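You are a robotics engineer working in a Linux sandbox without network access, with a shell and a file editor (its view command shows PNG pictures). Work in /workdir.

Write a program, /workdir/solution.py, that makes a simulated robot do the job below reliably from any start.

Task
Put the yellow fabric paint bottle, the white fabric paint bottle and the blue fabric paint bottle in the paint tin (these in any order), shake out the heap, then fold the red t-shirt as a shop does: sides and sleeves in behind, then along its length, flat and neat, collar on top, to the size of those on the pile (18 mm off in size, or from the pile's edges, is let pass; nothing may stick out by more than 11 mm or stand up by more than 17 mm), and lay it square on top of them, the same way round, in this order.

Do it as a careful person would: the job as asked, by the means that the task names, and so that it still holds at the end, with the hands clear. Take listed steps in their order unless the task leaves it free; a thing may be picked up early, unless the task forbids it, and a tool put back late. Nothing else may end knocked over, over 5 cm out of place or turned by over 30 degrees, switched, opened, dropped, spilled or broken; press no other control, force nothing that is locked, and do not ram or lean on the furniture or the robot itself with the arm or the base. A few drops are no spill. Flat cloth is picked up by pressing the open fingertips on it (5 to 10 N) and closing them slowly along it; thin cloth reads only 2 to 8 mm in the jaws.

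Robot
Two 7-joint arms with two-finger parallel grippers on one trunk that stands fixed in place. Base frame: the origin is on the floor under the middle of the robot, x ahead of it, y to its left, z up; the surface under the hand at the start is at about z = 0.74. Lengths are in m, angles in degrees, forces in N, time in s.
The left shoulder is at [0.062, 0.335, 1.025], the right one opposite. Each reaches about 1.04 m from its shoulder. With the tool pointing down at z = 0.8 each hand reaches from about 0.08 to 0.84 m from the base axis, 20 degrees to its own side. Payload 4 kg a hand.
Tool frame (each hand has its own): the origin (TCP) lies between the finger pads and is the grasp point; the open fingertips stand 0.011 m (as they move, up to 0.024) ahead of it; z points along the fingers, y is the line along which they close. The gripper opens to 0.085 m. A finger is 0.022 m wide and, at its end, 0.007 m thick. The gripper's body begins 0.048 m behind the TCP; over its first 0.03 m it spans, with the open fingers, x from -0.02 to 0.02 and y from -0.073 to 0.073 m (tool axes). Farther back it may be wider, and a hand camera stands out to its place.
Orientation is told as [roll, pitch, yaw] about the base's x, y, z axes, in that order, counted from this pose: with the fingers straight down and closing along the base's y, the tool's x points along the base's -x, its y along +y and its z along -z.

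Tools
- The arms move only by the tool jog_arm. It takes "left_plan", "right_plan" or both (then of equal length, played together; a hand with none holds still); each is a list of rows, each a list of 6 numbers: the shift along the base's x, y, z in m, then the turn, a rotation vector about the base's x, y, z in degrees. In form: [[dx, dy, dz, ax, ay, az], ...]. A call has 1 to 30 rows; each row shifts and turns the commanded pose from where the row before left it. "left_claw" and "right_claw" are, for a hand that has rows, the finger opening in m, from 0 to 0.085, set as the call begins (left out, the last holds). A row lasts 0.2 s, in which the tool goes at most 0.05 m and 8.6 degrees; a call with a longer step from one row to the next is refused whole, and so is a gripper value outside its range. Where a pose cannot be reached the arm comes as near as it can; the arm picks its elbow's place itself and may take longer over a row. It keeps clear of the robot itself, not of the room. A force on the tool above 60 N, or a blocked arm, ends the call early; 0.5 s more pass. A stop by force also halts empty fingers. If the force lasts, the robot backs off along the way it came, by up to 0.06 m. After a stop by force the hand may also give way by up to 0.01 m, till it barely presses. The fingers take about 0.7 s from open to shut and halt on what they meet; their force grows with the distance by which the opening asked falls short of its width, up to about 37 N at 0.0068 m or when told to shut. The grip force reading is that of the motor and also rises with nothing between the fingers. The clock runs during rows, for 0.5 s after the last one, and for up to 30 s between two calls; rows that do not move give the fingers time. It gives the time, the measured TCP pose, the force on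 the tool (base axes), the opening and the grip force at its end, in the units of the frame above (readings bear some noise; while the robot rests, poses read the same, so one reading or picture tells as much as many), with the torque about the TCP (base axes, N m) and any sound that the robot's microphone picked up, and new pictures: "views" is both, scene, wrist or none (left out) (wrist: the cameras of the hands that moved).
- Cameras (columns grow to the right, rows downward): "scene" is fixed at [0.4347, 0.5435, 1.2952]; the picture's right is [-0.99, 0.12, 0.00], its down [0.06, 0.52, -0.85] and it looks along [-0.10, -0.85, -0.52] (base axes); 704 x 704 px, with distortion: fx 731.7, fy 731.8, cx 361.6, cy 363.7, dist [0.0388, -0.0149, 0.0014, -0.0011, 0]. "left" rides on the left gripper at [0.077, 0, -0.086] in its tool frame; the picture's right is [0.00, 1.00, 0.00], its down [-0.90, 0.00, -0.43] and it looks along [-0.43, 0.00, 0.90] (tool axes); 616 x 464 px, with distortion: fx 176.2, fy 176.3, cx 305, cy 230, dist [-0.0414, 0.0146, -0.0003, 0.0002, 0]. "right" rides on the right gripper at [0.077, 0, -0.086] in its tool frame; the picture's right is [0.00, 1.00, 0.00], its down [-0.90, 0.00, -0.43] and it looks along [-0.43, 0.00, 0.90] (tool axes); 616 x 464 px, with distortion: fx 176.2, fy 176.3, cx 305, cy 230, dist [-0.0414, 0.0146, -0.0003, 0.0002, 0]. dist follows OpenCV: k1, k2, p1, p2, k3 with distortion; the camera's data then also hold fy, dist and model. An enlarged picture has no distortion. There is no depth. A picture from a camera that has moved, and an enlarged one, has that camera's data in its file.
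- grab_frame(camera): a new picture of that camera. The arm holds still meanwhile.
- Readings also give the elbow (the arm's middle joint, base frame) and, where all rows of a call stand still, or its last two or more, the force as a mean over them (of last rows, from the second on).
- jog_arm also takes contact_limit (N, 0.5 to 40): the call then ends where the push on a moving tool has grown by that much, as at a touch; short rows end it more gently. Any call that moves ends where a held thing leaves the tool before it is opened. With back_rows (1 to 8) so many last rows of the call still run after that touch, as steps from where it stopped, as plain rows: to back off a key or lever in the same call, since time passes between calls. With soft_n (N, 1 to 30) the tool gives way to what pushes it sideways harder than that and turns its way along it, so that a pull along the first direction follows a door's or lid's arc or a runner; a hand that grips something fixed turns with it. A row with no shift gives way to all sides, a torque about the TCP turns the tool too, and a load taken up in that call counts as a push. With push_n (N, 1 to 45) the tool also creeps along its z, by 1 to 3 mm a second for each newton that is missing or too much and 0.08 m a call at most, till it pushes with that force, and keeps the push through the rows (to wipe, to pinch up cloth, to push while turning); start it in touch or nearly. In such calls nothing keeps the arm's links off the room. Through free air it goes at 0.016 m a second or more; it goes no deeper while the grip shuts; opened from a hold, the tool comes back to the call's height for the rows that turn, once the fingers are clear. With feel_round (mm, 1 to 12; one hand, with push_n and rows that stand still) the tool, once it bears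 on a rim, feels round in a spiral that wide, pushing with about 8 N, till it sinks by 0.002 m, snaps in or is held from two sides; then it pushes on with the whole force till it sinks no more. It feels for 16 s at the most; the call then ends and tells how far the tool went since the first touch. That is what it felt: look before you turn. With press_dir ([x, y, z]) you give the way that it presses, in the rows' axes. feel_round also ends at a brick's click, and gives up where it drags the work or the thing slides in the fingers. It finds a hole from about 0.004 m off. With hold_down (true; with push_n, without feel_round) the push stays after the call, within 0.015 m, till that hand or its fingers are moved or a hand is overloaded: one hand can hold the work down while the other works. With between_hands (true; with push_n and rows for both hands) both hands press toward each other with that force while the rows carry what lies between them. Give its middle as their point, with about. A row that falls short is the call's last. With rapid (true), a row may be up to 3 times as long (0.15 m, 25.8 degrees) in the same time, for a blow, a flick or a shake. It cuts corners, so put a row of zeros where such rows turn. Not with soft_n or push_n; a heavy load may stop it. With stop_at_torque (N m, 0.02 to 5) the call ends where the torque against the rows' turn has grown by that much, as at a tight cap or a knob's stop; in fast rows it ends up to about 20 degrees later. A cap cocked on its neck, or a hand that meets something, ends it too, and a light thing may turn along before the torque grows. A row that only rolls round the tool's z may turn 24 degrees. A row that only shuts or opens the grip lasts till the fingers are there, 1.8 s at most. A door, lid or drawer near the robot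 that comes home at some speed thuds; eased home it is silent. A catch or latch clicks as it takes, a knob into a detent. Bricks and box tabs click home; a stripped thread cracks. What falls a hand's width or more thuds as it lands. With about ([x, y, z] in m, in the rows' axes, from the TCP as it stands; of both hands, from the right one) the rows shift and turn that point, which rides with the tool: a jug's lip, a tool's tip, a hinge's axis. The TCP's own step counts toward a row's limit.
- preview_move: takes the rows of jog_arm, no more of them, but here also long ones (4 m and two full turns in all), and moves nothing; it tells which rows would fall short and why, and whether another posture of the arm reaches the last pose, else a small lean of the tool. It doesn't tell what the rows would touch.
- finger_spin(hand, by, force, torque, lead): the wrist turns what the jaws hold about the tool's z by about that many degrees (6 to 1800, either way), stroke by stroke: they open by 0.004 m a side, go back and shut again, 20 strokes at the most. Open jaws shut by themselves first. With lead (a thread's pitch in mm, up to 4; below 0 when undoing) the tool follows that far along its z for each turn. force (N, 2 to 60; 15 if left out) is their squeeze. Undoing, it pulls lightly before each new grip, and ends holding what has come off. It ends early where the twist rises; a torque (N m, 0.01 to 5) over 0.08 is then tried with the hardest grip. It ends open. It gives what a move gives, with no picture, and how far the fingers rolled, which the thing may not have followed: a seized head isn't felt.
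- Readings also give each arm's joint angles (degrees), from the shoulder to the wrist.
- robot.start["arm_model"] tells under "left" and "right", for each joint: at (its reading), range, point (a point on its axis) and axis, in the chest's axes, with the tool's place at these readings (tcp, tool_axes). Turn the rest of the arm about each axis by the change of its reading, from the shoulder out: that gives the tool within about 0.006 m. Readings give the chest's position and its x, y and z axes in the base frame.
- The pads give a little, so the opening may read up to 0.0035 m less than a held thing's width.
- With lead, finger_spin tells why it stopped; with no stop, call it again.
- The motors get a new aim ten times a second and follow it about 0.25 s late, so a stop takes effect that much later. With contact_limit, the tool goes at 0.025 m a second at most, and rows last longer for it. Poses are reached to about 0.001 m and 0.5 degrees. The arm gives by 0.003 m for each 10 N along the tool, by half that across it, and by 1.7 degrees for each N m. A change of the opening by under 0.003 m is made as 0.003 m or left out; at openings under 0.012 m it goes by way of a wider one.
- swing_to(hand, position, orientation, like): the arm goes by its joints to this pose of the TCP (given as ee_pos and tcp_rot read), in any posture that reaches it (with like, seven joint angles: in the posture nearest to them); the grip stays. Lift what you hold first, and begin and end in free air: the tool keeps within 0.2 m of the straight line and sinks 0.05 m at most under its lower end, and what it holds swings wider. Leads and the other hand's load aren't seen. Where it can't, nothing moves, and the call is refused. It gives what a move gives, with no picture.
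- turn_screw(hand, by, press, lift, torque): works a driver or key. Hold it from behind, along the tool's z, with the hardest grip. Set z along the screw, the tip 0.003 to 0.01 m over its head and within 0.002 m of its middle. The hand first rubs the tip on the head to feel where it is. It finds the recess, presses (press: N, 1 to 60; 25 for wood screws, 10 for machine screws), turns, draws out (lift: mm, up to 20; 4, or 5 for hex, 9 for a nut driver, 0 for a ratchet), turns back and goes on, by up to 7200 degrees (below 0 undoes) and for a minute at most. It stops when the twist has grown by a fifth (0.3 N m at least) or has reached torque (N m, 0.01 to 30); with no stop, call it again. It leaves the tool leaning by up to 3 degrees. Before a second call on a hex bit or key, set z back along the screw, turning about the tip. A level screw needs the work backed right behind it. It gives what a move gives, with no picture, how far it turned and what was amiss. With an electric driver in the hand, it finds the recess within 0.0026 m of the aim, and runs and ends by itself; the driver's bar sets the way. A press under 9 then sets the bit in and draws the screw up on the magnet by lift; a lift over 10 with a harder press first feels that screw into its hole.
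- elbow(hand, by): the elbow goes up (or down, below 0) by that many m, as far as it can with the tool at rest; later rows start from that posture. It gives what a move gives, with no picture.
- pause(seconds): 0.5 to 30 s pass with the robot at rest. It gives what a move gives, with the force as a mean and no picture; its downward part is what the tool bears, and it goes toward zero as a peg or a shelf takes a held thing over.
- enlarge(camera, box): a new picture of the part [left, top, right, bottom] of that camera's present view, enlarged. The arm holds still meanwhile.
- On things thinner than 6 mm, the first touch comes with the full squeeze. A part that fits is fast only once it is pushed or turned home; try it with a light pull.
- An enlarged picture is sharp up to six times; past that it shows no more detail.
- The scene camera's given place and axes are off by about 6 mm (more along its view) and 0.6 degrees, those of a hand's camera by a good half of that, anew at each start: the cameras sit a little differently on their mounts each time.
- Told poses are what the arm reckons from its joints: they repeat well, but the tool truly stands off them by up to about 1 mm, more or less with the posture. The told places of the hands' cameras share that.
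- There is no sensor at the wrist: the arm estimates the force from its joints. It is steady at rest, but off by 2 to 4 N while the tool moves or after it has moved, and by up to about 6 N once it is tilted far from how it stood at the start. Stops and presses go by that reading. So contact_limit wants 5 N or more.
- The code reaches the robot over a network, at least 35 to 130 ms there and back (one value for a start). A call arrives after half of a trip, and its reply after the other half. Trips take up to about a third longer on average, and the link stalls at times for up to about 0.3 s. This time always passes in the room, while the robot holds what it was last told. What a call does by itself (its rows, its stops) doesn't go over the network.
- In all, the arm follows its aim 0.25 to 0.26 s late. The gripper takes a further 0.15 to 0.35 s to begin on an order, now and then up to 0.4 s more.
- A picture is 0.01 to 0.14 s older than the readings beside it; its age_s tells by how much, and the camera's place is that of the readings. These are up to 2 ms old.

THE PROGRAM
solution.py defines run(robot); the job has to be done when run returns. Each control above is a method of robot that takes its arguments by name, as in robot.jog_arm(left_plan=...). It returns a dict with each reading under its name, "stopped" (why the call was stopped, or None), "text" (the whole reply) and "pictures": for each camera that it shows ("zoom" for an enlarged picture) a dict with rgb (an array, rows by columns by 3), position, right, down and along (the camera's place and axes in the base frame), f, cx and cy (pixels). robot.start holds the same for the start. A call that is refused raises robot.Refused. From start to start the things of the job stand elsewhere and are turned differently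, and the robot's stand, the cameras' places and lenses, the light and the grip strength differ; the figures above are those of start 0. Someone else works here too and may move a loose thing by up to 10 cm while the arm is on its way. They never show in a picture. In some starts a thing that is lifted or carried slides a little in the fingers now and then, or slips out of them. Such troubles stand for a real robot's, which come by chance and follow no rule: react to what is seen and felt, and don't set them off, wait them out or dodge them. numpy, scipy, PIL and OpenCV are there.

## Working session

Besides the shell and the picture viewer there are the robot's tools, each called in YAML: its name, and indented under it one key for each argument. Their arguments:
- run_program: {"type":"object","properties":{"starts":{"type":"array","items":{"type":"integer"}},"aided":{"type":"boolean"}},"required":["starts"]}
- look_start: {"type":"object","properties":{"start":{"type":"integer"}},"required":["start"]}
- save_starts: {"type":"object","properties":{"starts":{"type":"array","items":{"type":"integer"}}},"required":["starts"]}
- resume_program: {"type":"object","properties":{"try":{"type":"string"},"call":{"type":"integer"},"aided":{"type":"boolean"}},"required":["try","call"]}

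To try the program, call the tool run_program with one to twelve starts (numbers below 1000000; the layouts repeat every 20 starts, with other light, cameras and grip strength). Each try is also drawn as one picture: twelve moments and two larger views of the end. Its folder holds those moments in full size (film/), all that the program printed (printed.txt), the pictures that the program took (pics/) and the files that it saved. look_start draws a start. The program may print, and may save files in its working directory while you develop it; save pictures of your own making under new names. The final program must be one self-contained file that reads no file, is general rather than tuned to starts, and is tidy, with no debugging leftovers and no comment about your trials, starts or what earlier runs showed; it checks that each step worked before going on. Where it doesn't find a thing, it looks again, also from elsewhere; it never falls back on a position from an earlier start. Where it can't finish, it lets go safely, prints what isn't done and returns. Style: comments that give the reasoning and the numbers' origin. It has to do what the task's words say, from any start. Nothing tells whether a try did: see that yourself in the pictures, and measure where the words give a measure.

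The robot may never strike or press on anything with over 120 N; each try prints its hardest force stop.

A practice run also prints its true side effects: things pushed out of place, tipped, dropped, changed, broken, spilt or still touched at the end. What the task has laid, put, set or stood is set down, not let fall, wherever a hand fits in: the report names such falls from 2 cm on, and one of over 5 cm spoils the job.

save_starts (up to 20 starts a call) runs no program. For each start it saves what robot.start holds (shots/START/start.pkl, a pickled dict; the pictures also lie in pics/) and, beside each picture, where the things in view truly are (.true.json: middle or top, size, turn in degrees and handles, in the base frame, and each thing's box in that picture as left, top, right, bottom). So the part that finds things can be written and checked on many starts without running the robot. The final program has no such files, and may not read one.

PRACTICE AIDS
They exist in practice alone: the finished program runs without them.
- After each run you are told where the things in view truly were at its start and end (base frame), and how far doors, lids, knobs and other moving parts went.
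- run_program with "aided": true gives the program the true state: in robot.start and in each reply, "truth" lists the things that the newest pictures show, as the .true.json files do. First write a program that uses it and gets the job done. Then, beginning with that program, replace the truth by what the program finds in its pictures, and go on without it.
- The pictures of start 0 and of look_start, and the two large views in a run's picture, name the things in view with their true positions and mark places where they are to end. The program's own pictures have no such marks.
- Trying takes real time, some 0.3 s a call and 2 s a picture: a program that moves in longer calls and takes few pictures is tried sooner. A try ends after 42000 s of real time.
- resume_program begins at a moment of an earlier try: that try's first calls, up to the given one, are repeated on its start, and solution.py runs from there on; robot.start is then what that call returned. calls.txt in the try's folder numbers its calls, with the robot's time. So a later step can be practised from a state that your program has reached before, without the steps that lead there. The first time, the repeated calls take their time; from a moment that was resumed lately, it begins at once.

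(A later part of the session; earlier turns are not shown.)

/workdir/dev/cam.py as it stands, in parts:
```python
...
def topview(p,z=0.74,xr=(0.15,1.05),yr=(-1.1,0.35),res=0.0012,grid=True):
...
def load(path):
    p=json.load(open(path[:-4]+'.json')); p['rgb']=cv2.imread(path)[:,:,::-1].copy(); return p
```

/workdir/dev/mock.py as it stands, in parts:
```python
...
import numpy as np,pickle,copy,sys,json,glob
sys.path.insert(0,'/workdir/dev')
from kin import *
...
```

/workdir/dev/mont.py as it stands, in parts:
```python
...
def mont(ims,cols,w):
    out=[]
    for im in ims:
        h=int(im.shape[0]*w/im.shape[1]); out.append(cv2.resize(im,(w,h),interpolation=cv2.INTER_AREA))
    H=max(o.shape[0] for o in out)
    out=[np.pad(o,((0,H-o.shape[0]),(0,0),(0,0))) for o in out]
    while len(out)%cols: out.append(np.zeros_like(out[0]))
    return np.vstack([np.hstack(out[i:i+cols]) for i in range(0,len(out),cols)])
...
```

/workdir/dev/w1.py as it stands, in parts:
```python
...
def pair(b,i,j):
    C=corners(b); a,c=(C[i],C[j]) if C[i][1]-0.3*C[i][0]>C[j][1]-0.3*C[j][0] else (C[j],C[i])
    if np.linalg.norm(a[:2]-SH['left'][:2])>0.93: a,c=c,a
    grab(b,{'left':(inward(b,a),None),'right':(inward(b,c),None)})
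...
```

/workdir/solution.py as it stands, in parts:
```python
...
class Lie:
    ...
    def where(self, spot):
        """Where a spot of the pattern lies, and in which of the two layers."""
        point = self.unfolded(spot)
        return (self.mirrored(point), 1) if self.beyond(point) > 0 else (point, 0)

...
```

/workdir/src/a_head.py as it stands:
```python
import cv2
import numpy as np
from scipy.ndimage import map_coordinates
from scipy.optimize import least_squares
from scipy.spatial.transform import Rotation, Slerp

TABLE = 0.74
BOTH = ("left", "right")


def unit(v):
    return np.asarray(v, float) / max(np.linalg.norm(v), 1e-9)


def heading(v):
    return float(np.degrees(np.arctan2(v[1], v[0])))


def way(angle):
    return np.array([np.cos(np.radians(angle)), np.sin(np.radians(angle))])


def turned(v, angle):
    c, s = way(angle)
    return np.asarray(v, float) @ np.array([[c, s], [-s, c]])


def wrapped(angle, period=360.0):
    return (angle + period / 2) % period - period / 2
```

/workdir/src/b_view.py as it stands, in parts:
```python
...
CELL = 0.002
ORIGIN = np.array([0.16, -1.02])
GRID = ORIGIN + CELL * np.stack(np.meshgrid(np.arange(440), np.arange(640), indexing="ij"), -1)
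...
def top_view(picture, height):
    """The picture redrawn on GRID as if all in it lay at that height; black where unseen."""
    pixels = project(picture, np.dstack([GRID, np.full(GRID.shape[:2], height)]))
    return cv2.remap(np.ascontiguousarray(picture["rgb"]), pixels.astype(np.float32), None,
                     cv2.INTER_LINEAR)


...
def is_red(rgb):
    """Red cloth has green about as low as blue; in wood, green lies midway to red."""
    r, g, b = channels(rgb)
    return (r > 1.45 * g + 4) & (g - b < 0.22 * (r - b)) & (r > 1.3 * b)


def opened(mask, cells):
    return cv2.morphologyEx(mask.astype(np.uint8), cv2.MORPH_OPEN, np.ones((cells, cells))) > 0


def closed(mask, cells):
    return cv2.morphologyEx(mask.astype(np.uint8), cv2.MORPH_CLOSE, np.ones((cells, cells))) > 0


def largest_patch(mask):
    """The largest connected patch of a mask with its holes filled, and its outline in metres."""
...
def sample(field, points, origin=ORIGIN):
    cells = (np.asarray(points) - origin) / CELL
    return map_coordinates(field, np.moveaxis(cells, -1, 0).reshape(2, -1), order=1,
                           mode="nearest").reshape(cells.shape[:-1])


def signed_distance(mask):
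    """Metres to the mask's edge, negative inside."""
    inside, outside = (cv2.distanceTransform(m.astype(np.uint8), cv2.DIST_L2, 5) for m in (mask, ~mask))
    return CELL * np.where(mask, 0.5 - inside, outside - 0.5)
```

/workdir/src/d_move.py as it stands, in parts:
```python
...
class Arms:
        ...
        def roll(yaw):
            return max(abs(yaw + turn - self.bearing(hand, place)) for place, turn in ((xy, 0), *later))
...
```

View /workdir/v/a.jpg

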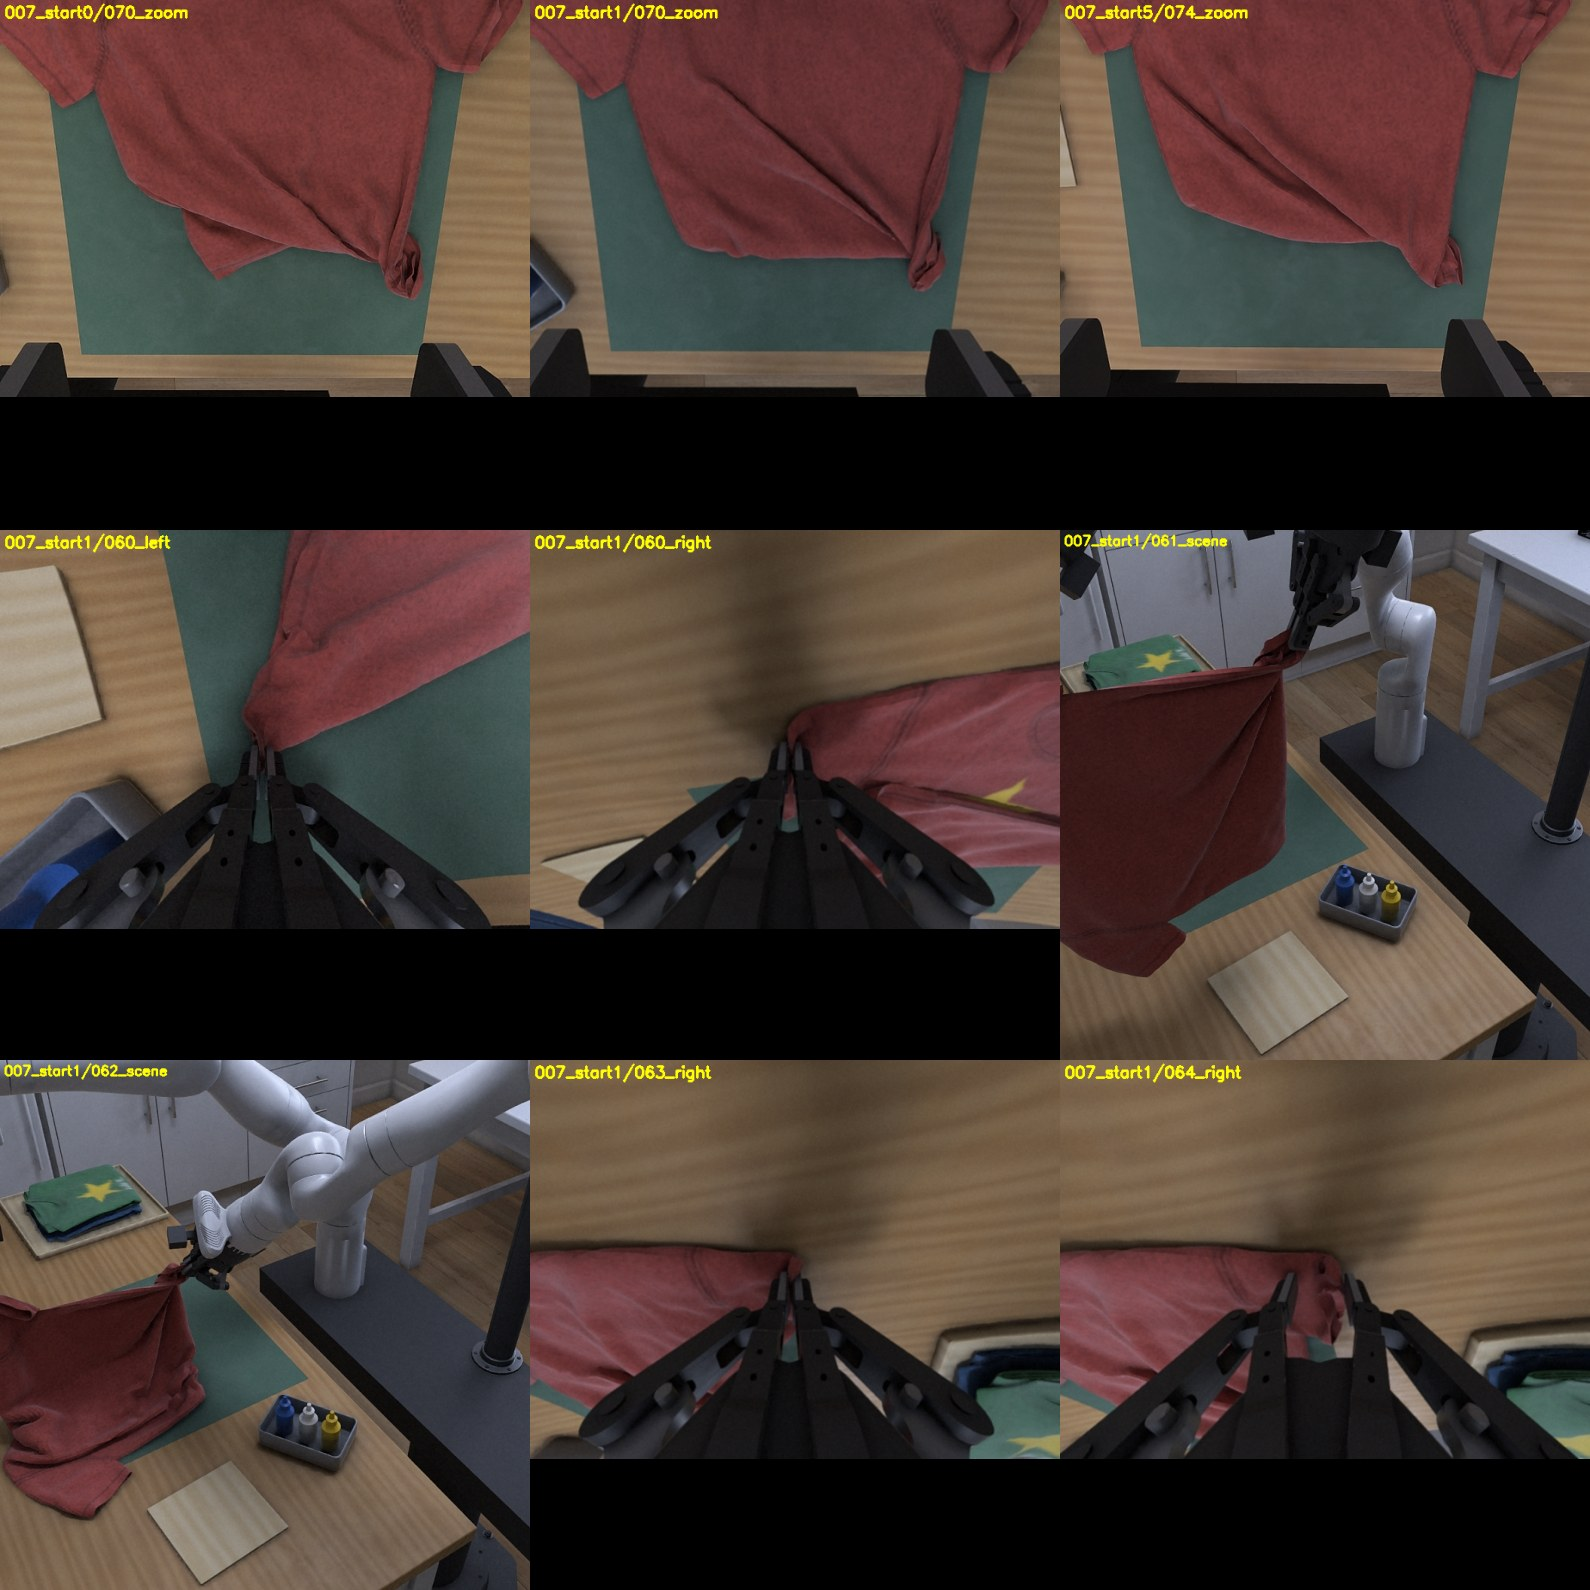

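```bash
cd /workdir; cat > dev/crop.py <<'E'
"""crop.py out cols width file:x,y,half ... : rectified crops about a table point"""
import sys; sys.path.insert(0,'/workdir/dev')
from cam import *; from mont import mont
ims=[]; W=int(sys.argv[3])
for a in sys.argv[4:]:
    f,b=a.split(':'); x,y,h,*z=map(float,b.split(','))
    im=topview(load(f),z[0] if z else 0.745,(x-h,x+h),(y-h,y+h),2*h/W); cv2.putText(im,f.split('/')[1][2:]+'/'+f.split('/')[-1][:-4],(30,35),0,0.6,(0,255,255),2); ims.append(im)
cv2.imwrite(sys.argv[1],mont(ims,int(sys.argv[2]),W),[1,88])
E
r=runs/007_start; python3 dev/crop.py v/a.jpg 4 400 ${r}1/pics/045_zoom.png:0.62,-0.22,0.1 ${r}1/pics/057_zoom.png:0.44,-0.22,0.1 ${r}1/pics/057_zoom.png:0.55,-0.62,0.1 ${r}1/pics/070_zoom.png:0.41,-0.48,0.1 ${r}0/pics/045_zoom.png:0.6,-0.22,0.1 ${r}0/pics/057_zoom.png:0.44,-0.22,0.1 ${r}0/pics/057_zoom.png:0.55,-0.62,0.1 ${r}0/pics/070_zoom.png:0.41,-0.48,0.1 ${r}3/pics/045_zoom.png:0.66,-0.22,0.1 ${r}3/pics/055_zoom.png:0.44,-0.22,0.1 ${r}3/pics/055_zoom.png:0.55,-0.62,0.1 ${r}3/pics/069_zoom.png:0.41,-0.48,0.1; python3 - <<'E'
import cv2,numpy as np
ims=[]
for s,n in((0,'061'),(1,'061'),(2,'060'),(3,'059'),(4,'060'),(5,'063')):
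    import glob
    fs=sorted(glob.glob(f'/workdir/runs/007_start{s}/pics/*_scene.png'))
    print(s,[f.split('/')[-1][:3] for f in fs][:16])
E
```

```text
0 ['000', '042', '043', '044', '048', '051', '052', '060', '061', '062', '063', '064', '071', '075', '076', '077']
1 ['000', '042', '043', '044', '048', '051', '052', '060', '061', '062', '063', '064', '071', '075', '076', '077']
2 ['000', '042', '043', '044', '048', '052', '053', '060', '061', '062', '063', '064', '071', '074', '075', '076']
3 ['000', '042', '043', '044', '048', '051', '052', '059', '060', '061', '062', '063', '070', '073', '074', '075']
4 ['000', '042', '043', '044', '048', '052', '053', '060', '061', '063', '064', '065', '066', '072', '075', '076']
5 ['000', '043', '044', '045', '049', '053', '054', '062', '063', '065', '066', '067', '068', '075', '078', '079']
```

View /workdir/v/a.jpg

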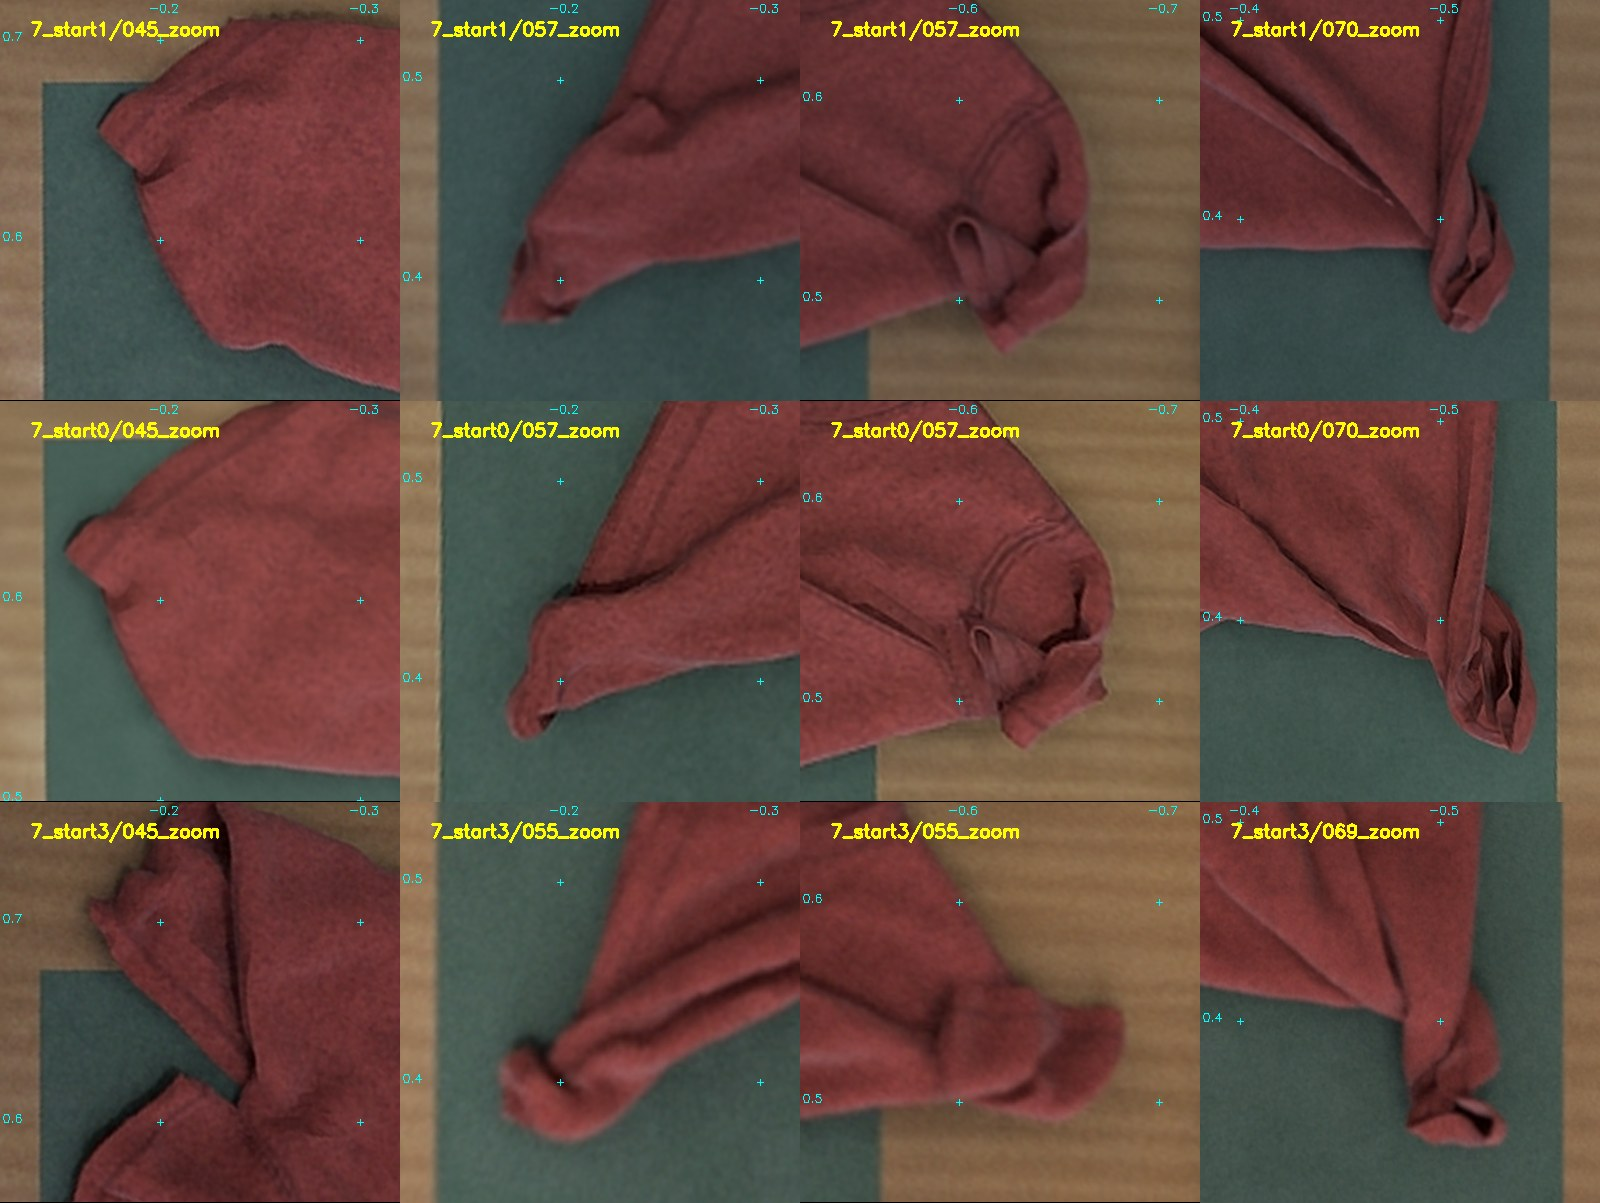

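```bash
cd /workdir; r=runs/007_start; python3 dev/crop.py v/a.jpg 4 400 ${r}1/pics/081_zoom.png:0.55,-0.35,0.27 ${r}1/pics/093_zoom.png:0.55,-0.35,0.27 ${r}1/pics/103_zoom.png:0.6,-0.38,0.2 ${r}1/pics/127_zoom.png:0.36,-0.335,0.2,0.79 ${r}3/pics/089_zoom.png:0.55,-0.35,0.27 ${r}3/pics/102_zoom.png:0.55,-0.35,0.27 ${r}3/pics/113_zoom.png:0.6,-0.38,0.2 ${r}3/pics/126_zoom.png:0.45,-0.335,0.3,0.79 ${r}5/pics/084_zoom.png:0.55,-0.35,0.27 ${r}5/pics/095_zoom.png:0.55,-0.35,0.27 ${r}5/pics/106_zoom.png:0.6,-0.38,0.2 ${r}2/pics/130_zoom.png:0.36,-0.335,0.2,0.79; for s in 1 3 5; do echo == $s; grep -A1 -E "_claw': 0[,}]" runs/007_start$s/log.txt | grep push_n | cut -c1-250 | sed "s/{.*}//"; done
```

```text
== 1
33 jog_a t=62.0 real=316   | r [0.477, -0.271, 0.768] F[-0.1, -0.7, 6.4] w0.0044
39 jog_a t=75.6 real=734   | l [0.653, -0.193, 0.768] F[0.3, 0.5, 8.1] w0.0041
50 jog_a t=99.2 real=1189   | l [0.394, -0.188, 0.768] F[-0.8, 2.1, 5.6] w0.0037 | r [0.705, -0.258, 0.766] F[0.2, -1.0, 6.5] w0.0037
63 jog_a t=124.6 real=1727   | l [0.324, -0.493, 0.769] F[-0.1, 0.9, -1.0] w0.0 | r [0.652, -0.59, 0.767] F[1.1, 1.4, 5.0] w0.0024
72 jog_a t=145.4 real=2154   | l [0.633, -0.154, 0.768] F[-0.9, 2.9, 7.5] w0.0037 | r [0.317, -0.26, 0.764] F[0.5, -0.5, 5.0] w0.0
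84 jog_a t=165.3 real=2551   | l [0.406, -0.298, 0.769] F[1.2, 2.0, 6.2] w0.0017 | r [0.381, -0.463, 0.77] F[2.6, 0.0, 6.8] w0.002
104 jog_a t=206.7 real=3065   | l [0.578, -0.311, 0.771] F[-0.5, 1.4, 5.0] w0.0041 | r [0.546, -0.466, 0.77] F[2.2, -1.9, 5.8] w0.0
== 3
33 jog_a t=68.3 real=459   | r [0.477, -0.428, 0.768] F[2.9, 0.3, 7.7] w0.0052
39 jog_a t=85.4 real=930   | l [0.7, -0.186, 0.767] F[-0.8, 0.7, 7.2] w0.0032
49 jog_a t=108.2 real=1463   | l [0.391, -0.195, 0.768] F[-2.9, 0.3, 6.6] w0.0048 | r [0.697, -0.233, 0.767] F[0.2, -0.6, 7.3] w0.0028
62 jog_a t=135.0 real=1988   | l [0.314, -0.184, 0.766] F[-1.0, 1.4, 2.3] w0.0 | r [0.311, -0.495, 0.764] F[0.1, -0.9, 2.3] w0.0
72 jog_a t=159.2 real=2249   | l [0.318, -0.501, 0.765] F[-2.0, 1.9, 1.3] w0.0 | r [0.646, -0.59, 0.767] F[0.5, 1.9, 6.8] w0.0024
80 jog_a t=179.4 real=2713   | l [0.623, -0.19, 0.768] F[-1.3, 0.0, 7.1] w0.0036 | r [0.307, -0.299, 0.764] F[0.0, -1.3, 5.8] w0.0
92 jog_a t=206.5 real=3146   | l [0.303, -0.347, 0.766] F[-1.6, 4.3, 6.0] w0.0 | r [0.355, -0.503, 0.77] F[4.6, 0.1, 6.9] w0.0032
114 jog_a t=247.4 real=3571   | l [0.471, -0.274, 0.785] F[-1.2, 2.7, 1.9] w0.0 | r [0.477, -0.441, 0.777] F[0.8, 0.0, 0.2] w0.0
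== 5
33 jog_a t=66.7 real=349   | r [0.477, -0.272, 0.767] F[-1.2, -0.8, 6.6] w0.0043
39 jog_a t=79.8 real=733   | l [0.633, -0.182, 0.767] F[-1.3, -1.4, 7.4] w0.0036
50 jog_a t=103.7 real=1188   | l [0.405, -0.19, 0.769] F[-2.0, 2.3, 6.9] w0.0036 | r [0.698, -0.266, 0.766] F[-0.9, -1.5, 6.2] w0.0029
65 jog_a t=137.4 real=1853   | l [0.335, -0.473, 0.765] F[-2.6, 4.2, 4.9] w0.0 | r [0.65, -0.573, 0.766] F[-0.7, 2.1, 7.0] w0.0043
74 jog_a t=159.0 real=2253   | l [0.658, -0.156, 0.768] F[-1.0, 1.6, 7.0] w0.004 | r [0.335, -0.242, 0.764] F[-0.8, 0.0, 7.1] w0.0
85 jog_a t=181.1 real=2730   | l [0.338, -0.316, 0.766] F[0.9, 0.1, 0.0] w0.0 | r [0.38, -0.476, 0.77] F[3.1, -0.2, 7.4] w0.0029
105 jog_a t=223.5 real=3133   | l [0.498, -0.28, 0.779] F[0.6, 1.0, -1.6] w0.0 | r [0.5, -0.444, 0.773] F[0.3, 0.5, 0.8] w0.0
```

View /workdir/v/a.jpg

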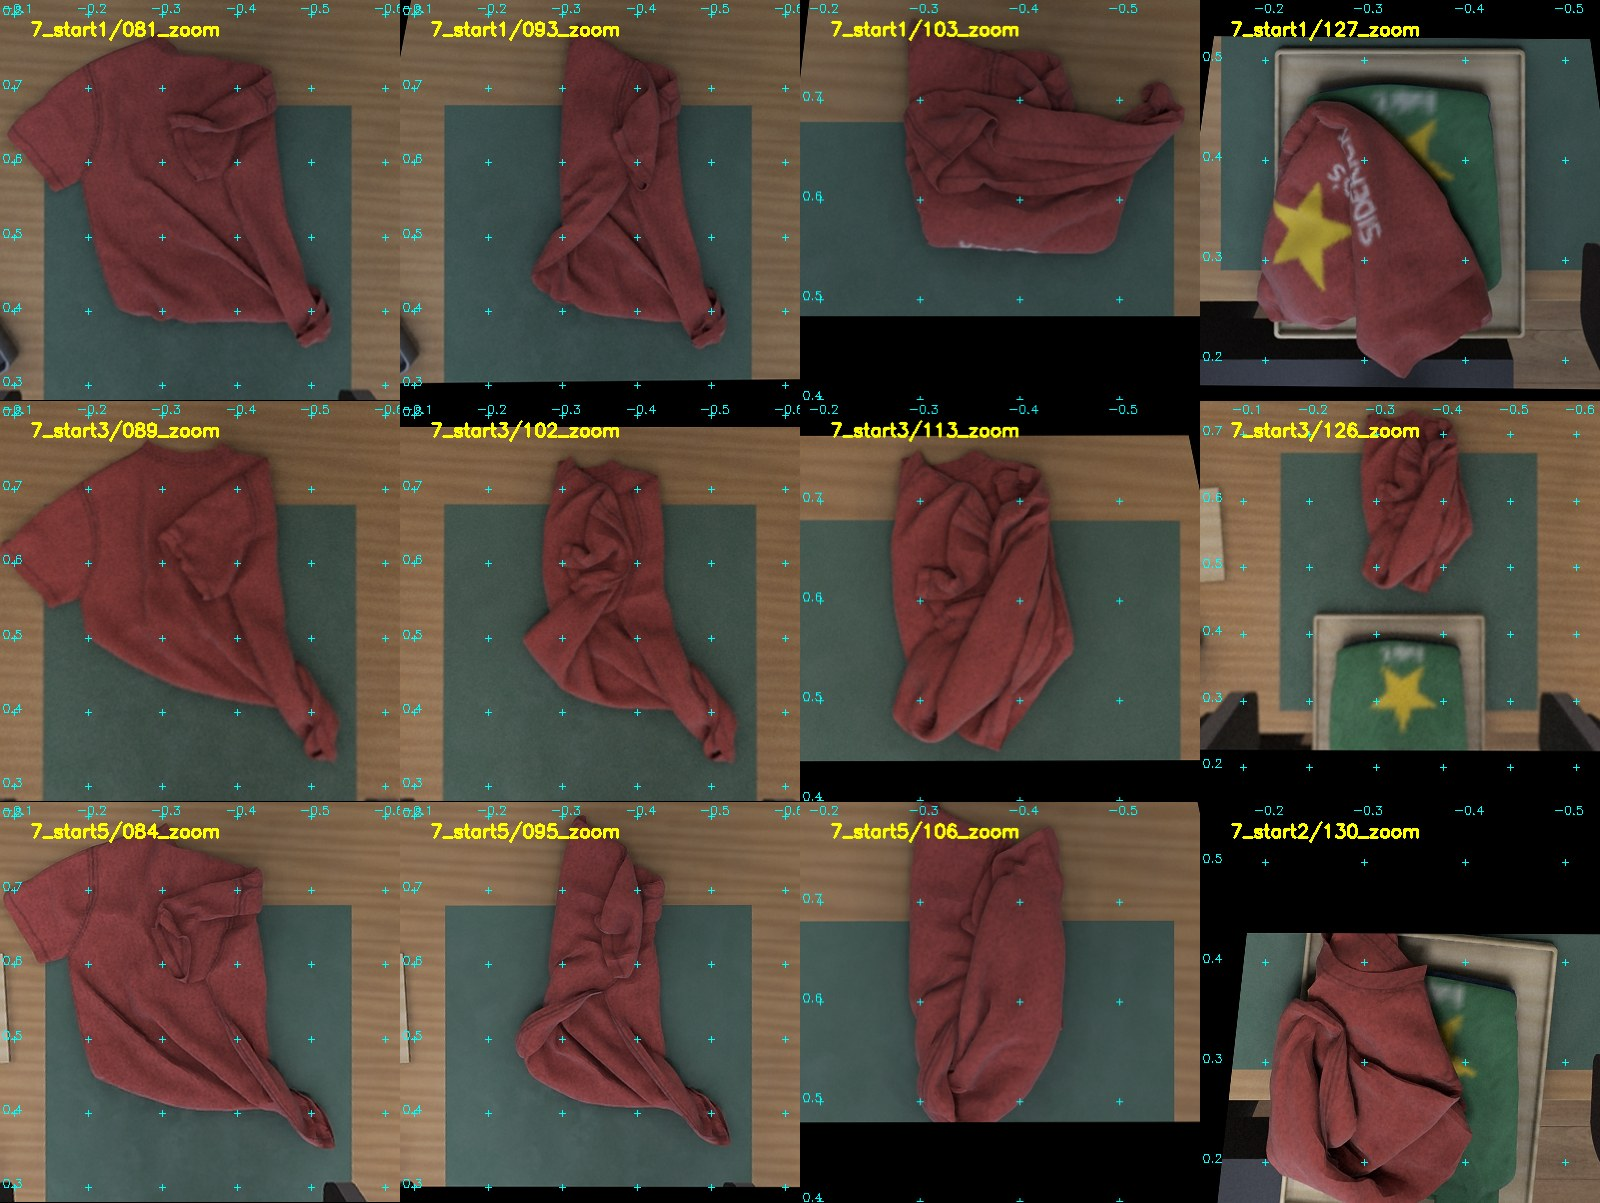

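```bash
cd /workdir; cat dev/w1.py | cut -c1-260; cat dev/cam.py; ls runs/005_start7/pics runs/005_start9/pics runs/005_start11/pics| grep zoom.png | tr '\n' ' '; python3 -c "
import cv2
for f in ['057','070','004']: print(cv2.imread('runs/007_start1/pics/%s_zoom.png'%f).shape)"; cat runs/007_start1/pics/057_zoom.json
```

```text
def corners(b): return np.array(b.sh['own_corners'])
def shake(b,hs,a=0.1,n=2):
    rows=([[0,0,-a,0,0,0],[0]*6,[0,0,a,0,0,0],[0]*6])*n+[[0]*6]*2
    b.o=b.r.jog_arm(**{h+'_plan':rows for h in hs},rapid=True); b.log('shake')
HANG={'right':[0.62,-0.08,1.40],'left':[0.5,-0.28,1.40]}
END={'right':[0.72,-0.66,0.86],'left':[0.82,0.18,0.86]}
WATCH={'left':([0.62,0.42,1.12],ori(-50,55)),'right':([0.55,-0.65,1.12],ori(30,45))}
LOOK={'left':([0.64,-0.08,1.0],ori(-35,25)),'right':([0.55,-0.3,1.03],ori(0,5))}
def hang(b,h,sh):
    g=OTHER[h]; sg=1 if g=='left' else -1
    b.go({h:[(b.pos(h)+[0,0,0.12],None),wp(h,HANG[h])],g:[(b.pos(g)+[0,sg*0.05,0.1],None),WATCH[g]]},step=0.08,tag='hang',views='both',hold=2)
    if sh: shake(b,[h]); b.snap(g)
def tail(b,h,Lh):
    g=OTHER[h]; p0=np.array(HANG[h]); p1=np.array(END[h]); d=(p1-p0)[:2]; d/=np.linalg.norm(d)
    p1[:2]=p0[:2]+d*min(Lh+0.06,np.linalg.norm((p1-p0)[:2])); pa=p0.copy(); pa[2]=min(1.40,TABLE+Lh+0.03)
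    b.go({h:[wp(h,pa),wp(h,p1)],g:[(None,None),LOOK[g]]},tag='drag',views='both')
    b.snap(g,[150,40,460,273]); P=red_points(b.o['pictures'][g])
    s=np.linalg.norm(P-p1[:2],axis=1); t=P[s.argmax()]; c=P[np.linalg.norm(P-t,axis=1)<0.04].mean(0)
    b.say('tail',t,c,s.max()); return c,np.linalg.norm(np.r_[c,TABLE]-p1)
def hanglen(b,h): return max(0.3,b.pos(h)[2]-corners(b)[:,2].min())
def grab(b,P):
    b.pinch({h:(c,auto(h,np.r_[c[:2],0.76],a)) for h,(c,a) in P.items()})
def lay(b,L,x0,x1,yc=-0.3,H=1.25):
    S=(('left',1),('right',-1)); m=(b.pos('left')+b.pos('right'))/2; d=b.pos('left')-b.pos('right'); n=np.linalg.norm(d)
    mid=d/n+[0,1.,0]; mid[2]=0; mid/=np.linalg.norm(mid); m=(m+[x0,yc,0])/2; m[2]=1.0
    b.go({h:[wp(h,m+sg*mid*(L+n)/4*0.95),wp(h,[x0,yc+sg*L/2,H])] for h,sg in S},step=0.07,tag='spread',views='both',hold=1)
    shake(b,['left','right'],0.08,1); b.snap('scene')
    b.go({h:[wp(h,[x0+(x1-x0)*0.15,yc+sg*L/2,1.13]),wp(h,[x0+(x1-x0)*0.9,yc+sg*L/2,0.82]),wp(h,[x1,yc+sg*L/2,0.78])] for h,sg in S},tag='lay',views='both')
    b.grip({'left':0.06,'right':0.06})
    b.go({'left':[(b.pos('left')+[0,0,0.1],None),wp('left',[0.55,0.15,1.05])],'right':[(b.pos('right')+[0,0,0.1],None),([0.55,-0.3,1.1],ori(0,10))]},step=0.09,tag='survey',views='both',left_claw=0.085,right_claw=0.085)
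    for box in([150,40,460,273],[170,60,320,173],[290,60,440,173],[170,160,320,273],[290,160,440,273]): b.snap('right',box)
def inward(b,c,r=0.02):
    d=(np.array(b.sh['centre'])-c)[:2]; return c[:2]+r*d/np.linalg.norm(d)
def pair(b,i,j):
    C=corners(b); a,c=(C[i],C[j]) if C[i][1]-0.3*C[i][0]>C[j][1]-0.3*C[j][0] else (C[j],C[i])
    if np.linalg.norm(a[:2]-SH['left'][:2])>0.93: a,c=c,a
    grab(b,{'left':(inward(b,a),None),'right':(inward(b,c),None)})
def run(robot,S=None):
    b=B(robot); S=int(os.getcwd().split('start')[-1]) if S is None else S
    b.truth(robot.start)
    b.swing('left',*wp('left',[0.55,0.2,1.05]),[30,20,0,90,0,50,0])
    b.swing('right',[0.48,-0.35,1.0],ori(0,0),[0,25,0,85,0,70,0])
    b.snap('right',[200,80,410,238]); C=corners(b); cen=np.array(b.sh['centre'])
    if S==11:
        pair(b,2,3); lay(b,0.48,0.34,0.80); pair(b,0,1); lay(b,0.30,0.78,0.28); return
    if S==7:
        b.go({'right':[([cen[0],cen[1],0.83],ori(0,0))]}); b.grip({'right':0})
    else:
        c=C[2]; d=cen-c; grab(b,{'right':(inward(b,c),np.degrees(np.arctan2(d[1],d[0])))})
    hang(b,'right',S!=2); c,L=tail(b,'right',hanglen(b,'right'))
    if S==0: c=inward(b,corners(b)[3]); L=0.48
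    grab(b,{'left':(c,None)})
    if S in(7,5):
        b.grip({'right':0.085}); hang(b,'left',True); c,L=tail(b,'left',hanglen(b,'left')); grab(b,{'right':(c,None)})
    if S==0: lay(b,L,0.34,0.80); return
    lay(b,L,*((0.34,0.76) if S in(2,7) else (0.78,0.45)))
    if S==2: pair(b,2,3); lay(b,0.5,0.34,0.80)
    if S==9: pair(b,0,1); lay(b,0.30,0.78,0.28)
import numpy as np,cv2,pickle,json
def project(p,P):
    P=np.asarray(P,float)-np.asarray(p['position'])
    z=P@np.asarray(p['along']); zz=np.where(z>1e-3,z,1e-3)
    x=P@np.asarray(p['right'])/zz; y=P@np.asarray(p['down'])/zz
    d=p.get('dist')
    bad=z<=1e-3
    if d is not None and len(d):
        k1,k2,p1,p2,k3=d; r2=x*x+y*y; bad=bad|(r2>6)
        f=1+k1*r2+k2*r2*r2+k3*r2**3
        x,y=x*f+2*p1*x*y+p2*(r2+2*x*x),y*f+p1*(r2+2*y*y)+2*p2*x*y
    uv=np.stack([p['cx']+p['f']*x,p['cy']+p.get('fy',p['f'])*y],-1)
    uv[bad]=-1e4
    return uv
def topview(p,z=0.74,xr=(0.15,1.05),yr=(-1.1,0.35),res=0.0012,grid=True):
    xs=np.arange(xr[1],xr[0],-res); ys=np.arange(yr[1],yr[0],-res)
    X,Y=np.meshgrid(xs,ys,indexing='ij')
    uv=project(p,np.stack([X,Y,np.full_like(X,z)],-1)).astype(np.float32)
    im=cv2.remap(np.ascontiguousarray(p['rgb'][:,:,::-1]),uv[...,0],uv[...,1],cv2.INTER_CUBIC)
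    if grid:
        for x in np.arange(np.ceil(xr[0]*10),xr[1]*10):
            for y in np.arange(np.ceil(yr[0]*10),yr[1]*10):
                c=(int((yr[1]-y/10)/res),int((xr[1]-x/10)/res)); cv2.drawMarker(im,c,(255,255,0),0,6,1)
            cv2.putText(im,'%.1f'%(x/10),(2,int((xr[1]-x/10)/res)),0,0.4,(255,255,0),1)
        for y in np.arange(np.ceil(yr[0]*10),yr[1]*10):
            cv2.putText(im,'%.1f'%(y/10),(int((yr[1]-y/10)/res)-12,12),0,0.4,(255,255,0),1)
    return im
def load(path):
    p=json.load(open(path[:-4]+'.json')); p['rgb']=cv2.imread(path)[:,:,::-1].copy(); return p
005_zoom.png 016_zoom.png 017_zoom.png 018_zoom.png 019_zoom.png 020_zoom.png 031_zoom.png 032_zoom.png 033_zoom.png 034_zoom.png 035_zoom.png 005_zoom.png 012_zoom.png 022_zoom.png 033_zoom.png 034_zoom.png 035_zoom.png 036_zoom.png 037_zoom.png 005_zoom.png 014_zoom.png 025_zoom.png 026_zoom.png 027_zoom.png 028_zoom.png 029_zoom.png 040_zoom.png 041_zoom.png 042_zoom.png 043_zoom.png 044_zoom.png (462, 616, 3)
(462, 616, 3)
(462, 616, 3)
{"position": [0.5857, -0.3301, 1.2674], "right": [-0.0006, -1.0, 0.0017], "down": [-0.9376, 0.0011, 0.3477], "along": [-0.3477, -0.0014, -0.9376], "f": 335.3, "cx": 301.1, "cy": 380.6, "age_s": 0.046}
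```

```bash
cd /workdir; cp src/c_shape.py dev/old_c_shape.py; cat > src/c_shape.py <<'E'
# ---------------------------------------------------------------- the shirt's shape

# The shirt's pattern as it lies flat: (up from the hem, sideways from the middle).
HALF_PATTERN = [(0, 0), (0, 0.172), (0.272, 0.175), (0.26, 0.215), (0.35, 0.275), (0.425, 0.155),
                (0.465, 0.066), (0.472, 0.056), (0.459, 0.03), (0.455, 0)]
PATTERN = np.array(HALF_PATTERN + [(v, -u) for v, u in HALF_PATTERN[-2:0:-1]])
HEM, CUFF, SHOULDER, NECK = PATTERN[1], PATTERN[4], PATTERN[5], PATTERN[9]


def pattern_edge():
    """Points every 6 mm round the pattern, and the outward normals there."""
    points, normals = [], []
    for a, b in zip(PATTERN, np.roll(PATTERN, -1, 0)):
        count = max(1, round(np.linalg.norm(b - a) / 0.006))
        points += [a + (b - a) * (k + 0.5) / count for k in range(count)]
        normals += [turned(unit(b - a), 90)] * count
    return np.array(points), np.array(normals)


EDGE, OUTWARDS = pattern_edge()
# Any crease looks like the straight hem or side, so those count half as much as the top edge.
EDGE_WEIGHT = np.where(EDGE[:, 0] > 0.25, 1.0, 0.5)


class Lie:
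    """The pattern laid on the table: the hem's middle, and the heading from there to the collar."""

    def __init__(self, hem, axis):
        self.hem, self.axis = np.array(hem, float), wrapped(axis)

    def place(self, spot):
        return self.hem + turned(spot, self.axis)

    def spot(self, place):
        return turned(np.asarray(place) - self.hem, -self.axis)


class Shirt:
    """What a top view shows of the red shirt, and the lie of the pattern that its outline fits best."""

    def __init__(self, view):
        self.view = view
        self.mask, self.outline = largest_patch(closed(opened(is_red(view), 2), 3))
        self.points, self.field = GRID[self.mask], signed_distance(self.mask)
        self.lie, self.fits = None, np.zeros(len(EDGE), bool)

    def fitting(self, lie, slack=0.008):
        """For each edge point of the pattern: is there cloth just inside it and none just outside?"""
        return ((sample(self.field, lie.place(EDGE - slack * OUTWARDS)) < 0)
                & (sample(self.field, lie.place(EDGE + slack * OUTWARDS)) > 0))

    def refined(self, lie):
        for slack in (0.014, 0.008):
            edge = EDGE[self.fitting(lie, slack)]
            if len(edge) > 10:
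                x = least_squares(lambda x: sample(self.field, Lie(x[:2], x[2]).place(edge)), [*lie.hem, lie.axis],
                                  x_scale=[0.01, 0.01, 2], diff_step=1e-4, loss="cauchy", f_scale=0.004, max_nfev=20).x
                lie = Lie(x[:2], x[2])
        return lie

    def guesses(self):
        """The best place of the pattern for each heading, by correlation on a 6 mm grid."""
        coarse = np.pad(cv2.GaussianBlur(self.mask.astype(np.float32), (0, 0), 2)[::3, ::3], 20)
        inner = np.array([(v, u) for v in np.arange(0.04, 0.43, 0.03) for u in np.arange(-0.135, 0.14, 0.03)])
        spots = np.r_[EDGE - 0.008 * OUTWARDS, EDGE + 0.008 * OUTWARDS, inner] - [0.24, 0]
        weights = np.r_[EDGE_WEIGHT, -EDGE_WEIGHT, np.full(len(inner), 0.15)]
        found = []
        for axis in range(-180, 180, 3):
            kernel = np.zeros((111, 111), np.float32)
            np.add.at(kernel, tuple(np.round(turned(spots, axis) / (3 * CELL) + 55).astype(int).T), weights)
            _, score, _, (column, row) = cv2.minMaxLoc(cv2.filter2D(coarse, -1, kernel, borderType=cv2.BORDER_CONSTANT))
            found.append((score, Lie(ORIGIN + 3 * CELL * (np.array([row, column]) - 20) - 0.24 * way(axis), axis)))
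        return [lie for _, lie in sorted(found, key=lambda pair: -pair[0])[:12]]

    def match(self, guesses=None):
        lies = [self.refined(lie) for lie in guesses or self.guesses()]
        self.lie = max(lies, key=lambda lie: EDGE_WEIGHT @ self.fitting(lie, 0.006))
        self.fits = self.fitting(self.lie)
        return self

    def shows(self, spot, radius=0.06):
        """The share of the pattern's edge round a spot that lies where it should."""
        return self.fits[np.linalg.norm(EDGE - spot, axis=1) < radius].mean()
E
cat > dev/fit.py <<'E'
"""fit.py out cols pics... : draw the fitted pattern"""
import sys,time; sys.path.insert(0,'/workdir/dev')
from cam import load; from mont import mont
exec(''.join(open('/workdir/src/'+f).read() for f in('a_head.py','b_view.py','c_shape.py')))
ims=[]
for f in sys.argv[3:]:
    p=load(f); t=time.time(); v=top_view(p,0.745); s=Shirt(v).match(); L=s.lie
    print(f[5:].replace('pics/','')[:-9],'area %.3f fit %.2f'%(s.mask.sum()*CELL**2,s.fits.mean()),'%.1fs'%(time.time()-t),L.hem.round(3),round(L.axis,1),*[n+' %.1f/%.1f'%(s.shows(q),s.shows(q*[1,-1])) for n,q in(('hem',HEM),('cuff',CUFF),('sh',SHOULDER),('neck',NECK))])
    im=cv2.resize(v[:,:,::-1],None,fx=2,fy=2,interpolation=cv2.INTER_CUBIC)
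    px=lambda q:tuple(int(x) for x in((q-ORIGIN)/CELL*2+0.5)[::-1])
    for q,ok in list(zip(EDGE,s.fits))[::2]: cv2.circle(im,px(L.place(q)),2,(0,255,255) if ok else (255,100,0),-1)
    im=np.ascontiguousarray(im[::-1,::-1][110:-50,170:-280]); cv2.putText(im,f[5:].replace('pics/','')[:-4]+' %.2f'%s.fits.mean(),(5,28),0,1,(0,255,255),2); ims.append(im)
cv2.imwrite(sys.argv[1],mont(ims,int(sys.argv[2]),min(830,1600//int(sys.argv[2]))),[1,88])
E
r=runs/007_start; q=runs/005_start; python3 dev/fit.py v/a.jpg 5 ${r}0/pics/057_zoom.png ${r}2/pics/056_zoom.png ${r}3/pics/055_zoom.png ${r}4/pics/056_zoom.png ${r}5/pics/059_zoom.png ${r}0/pics/069_zoom.png ${r}1/pics/069_zoom.png ${r}4/pics/069_zoom.png ${r}3/pics/089_zoom.png ${r}5/pics/084_zoom.png ${q}11/pics/016_zoom.png ${q}11/pics/031_zoom.png ${q}7/pics/033_zoom.png ${q}9/pics/025_zoom.png ${q}9/pics/040_zoom.png $(for s in 0 2 5; do ls ${q}$s/pics/*zoom.png | tail -5 | head -1; done) ${q}2/pics/023_zoom.png ${r}0/pics/038_zoom.png
```

```text
007_start0/057 area 0.109 fit 0.48 0.5s [ 0.29  -0.315] -28.4 hem 0.4/0.0 cuff 0.5/0.0 sh 1.0/0.9 neck 1.0/1.0
007_start2/056 area 0.098 fit 0.39 0.7s [ 0.247 -0.288] -24.4 hem 0.0/0.0 cuff 0.9/0.0 sh 1.0/0.8 neck 1.0/1.0
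007_start3/055 area 0.095 fit 0.39 0.7s [ 0.277 -0.283] -29.0 hem 0.0/0.0 cuff 0.9/0.0 sh 1.0/0.8 neck 1.0/1.0
007_start4/056 area 0.090 fit 0.37 0.7s [ 0.278 -0.283] -29.7 hem 0.0/0.0 cuff 1.0/0.0 sh 1.0/0.4 neck 1.0/1.0
007_start5/059 area 0.105 fit 0.42 0.7s [ 0.288 -0.322] -27.2 hem 0.0/0.0 cuff 0.8/0.0 sh 1.0/0.9 neck 1.0/1.0
007_start0/069 area 0.132 fit 0.41 0.7s [ 0.302 -0.366] 3.9 hem 0.0/0.1 cuff 0.3/0.8 sh 1.0/0.6 neck 0.8/0.8
007_start1/069 area 0.131 fit 0.34 0.5s [ 0.31  -0.358] 2.8 hem 0.0/0.2 cuff 0.2/0.7 sh 1.0/0.0 neck 0.2/0.2
007_start4/069 area 0.118 fit 0.50 0.5s [ 0.276 -0.368] 6.0 hem 0.0/0.0 cuff 0.8/0.9 sh 1.0/0.7 neck 1.0/1.0
007_start3/089 area 0.099 fit 0.30 0.4s [ 0.303 -0.38 ] 5.3 hem 0.0/0.0 cuff 1.0/0.0 sh 1.0/0.0 neck 0.8/0.8
007_start5/084 area 0.099 fit 0.25 0.5s [ 0.845 -0.5  ] 146.9 hem 0.0/0.0 cuff 0.0/0.9 sh 1.0/0.2 neck 0.1/0.1
005_start11/016 area 0.052 fit 0.20 0.7s [ 0.56  -0.904] 60.6 hem 0.0/0.0 cuff 0.3/0.0 sh 1.0/0.2 neck 0.7/0.7
005_start11/031 area 0.009 fit 0.09 0.7s [ 0.244 -0.842] 101.6 hem 0.0/0.0 cuff 0.0/0.8 sh 0.0/0.2 neck 0.0/0.0
005_start7/033 area 0.101 fit 0.30 0.7s [ 0.924 -0.485] 121.2 hem 0.5/0.0 cuff 0.9/0.0 sh 1.0/0.1 neck 1.0/1.0
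005_start9/025 area 0.039 fit 0.21 0.7s [ 0.068 -0.411] 25.1 hem 0.0/0.0 cuff 0.0/0.2 sh 0.0/0.8 neck 0.9/0.9
005_start9/040 area 0.026 fit 0.22 0.7s [ 0.053 -0.27 ] 37.4 hem 0.0/0.0 cuff 0.0/1.0 sh 0.0/0.9 neck 0.1/0.1
005_start0/025 area 0.131 fit 0.50 0.7s [ 0.494 -0.267] -9.2 hem 0.8/0.5 cuff 0.0/0.1 sh 0.0/0.0 neck 0.0/0.0
005_start2/038 area 0.135 fit 0.53 0.8s [ 0.498 -0.265] -4.5 hem 0.9/0.8 cuff 0.1/0.5 sh 0.0/0.0 neck 0.0/0.0
005_start5/035 area 0.080 fit 0.30 0.8s [ 0.301 -0.078] -56.0 hem 0.2/0.0 cuff 0.2/0.0 sh 0.8/0.0 neck 0.9/0.9
005_start2/023 area 0.126 fit 0.59 0.9s [ 0.896 -0.146] -140.9 hem 0.0/0.8 cuff 0.7/0.9 sh 1.0/1.0 neck 1.0/1.0
007_start0/038 area 0.028 fit 0.12 0.8s [ 0.165 -0.181] -4.5 hem 0.0/0.0 cuff 0.0/0.5 sh 0.0/0.7 neck 0.0/0.0
```

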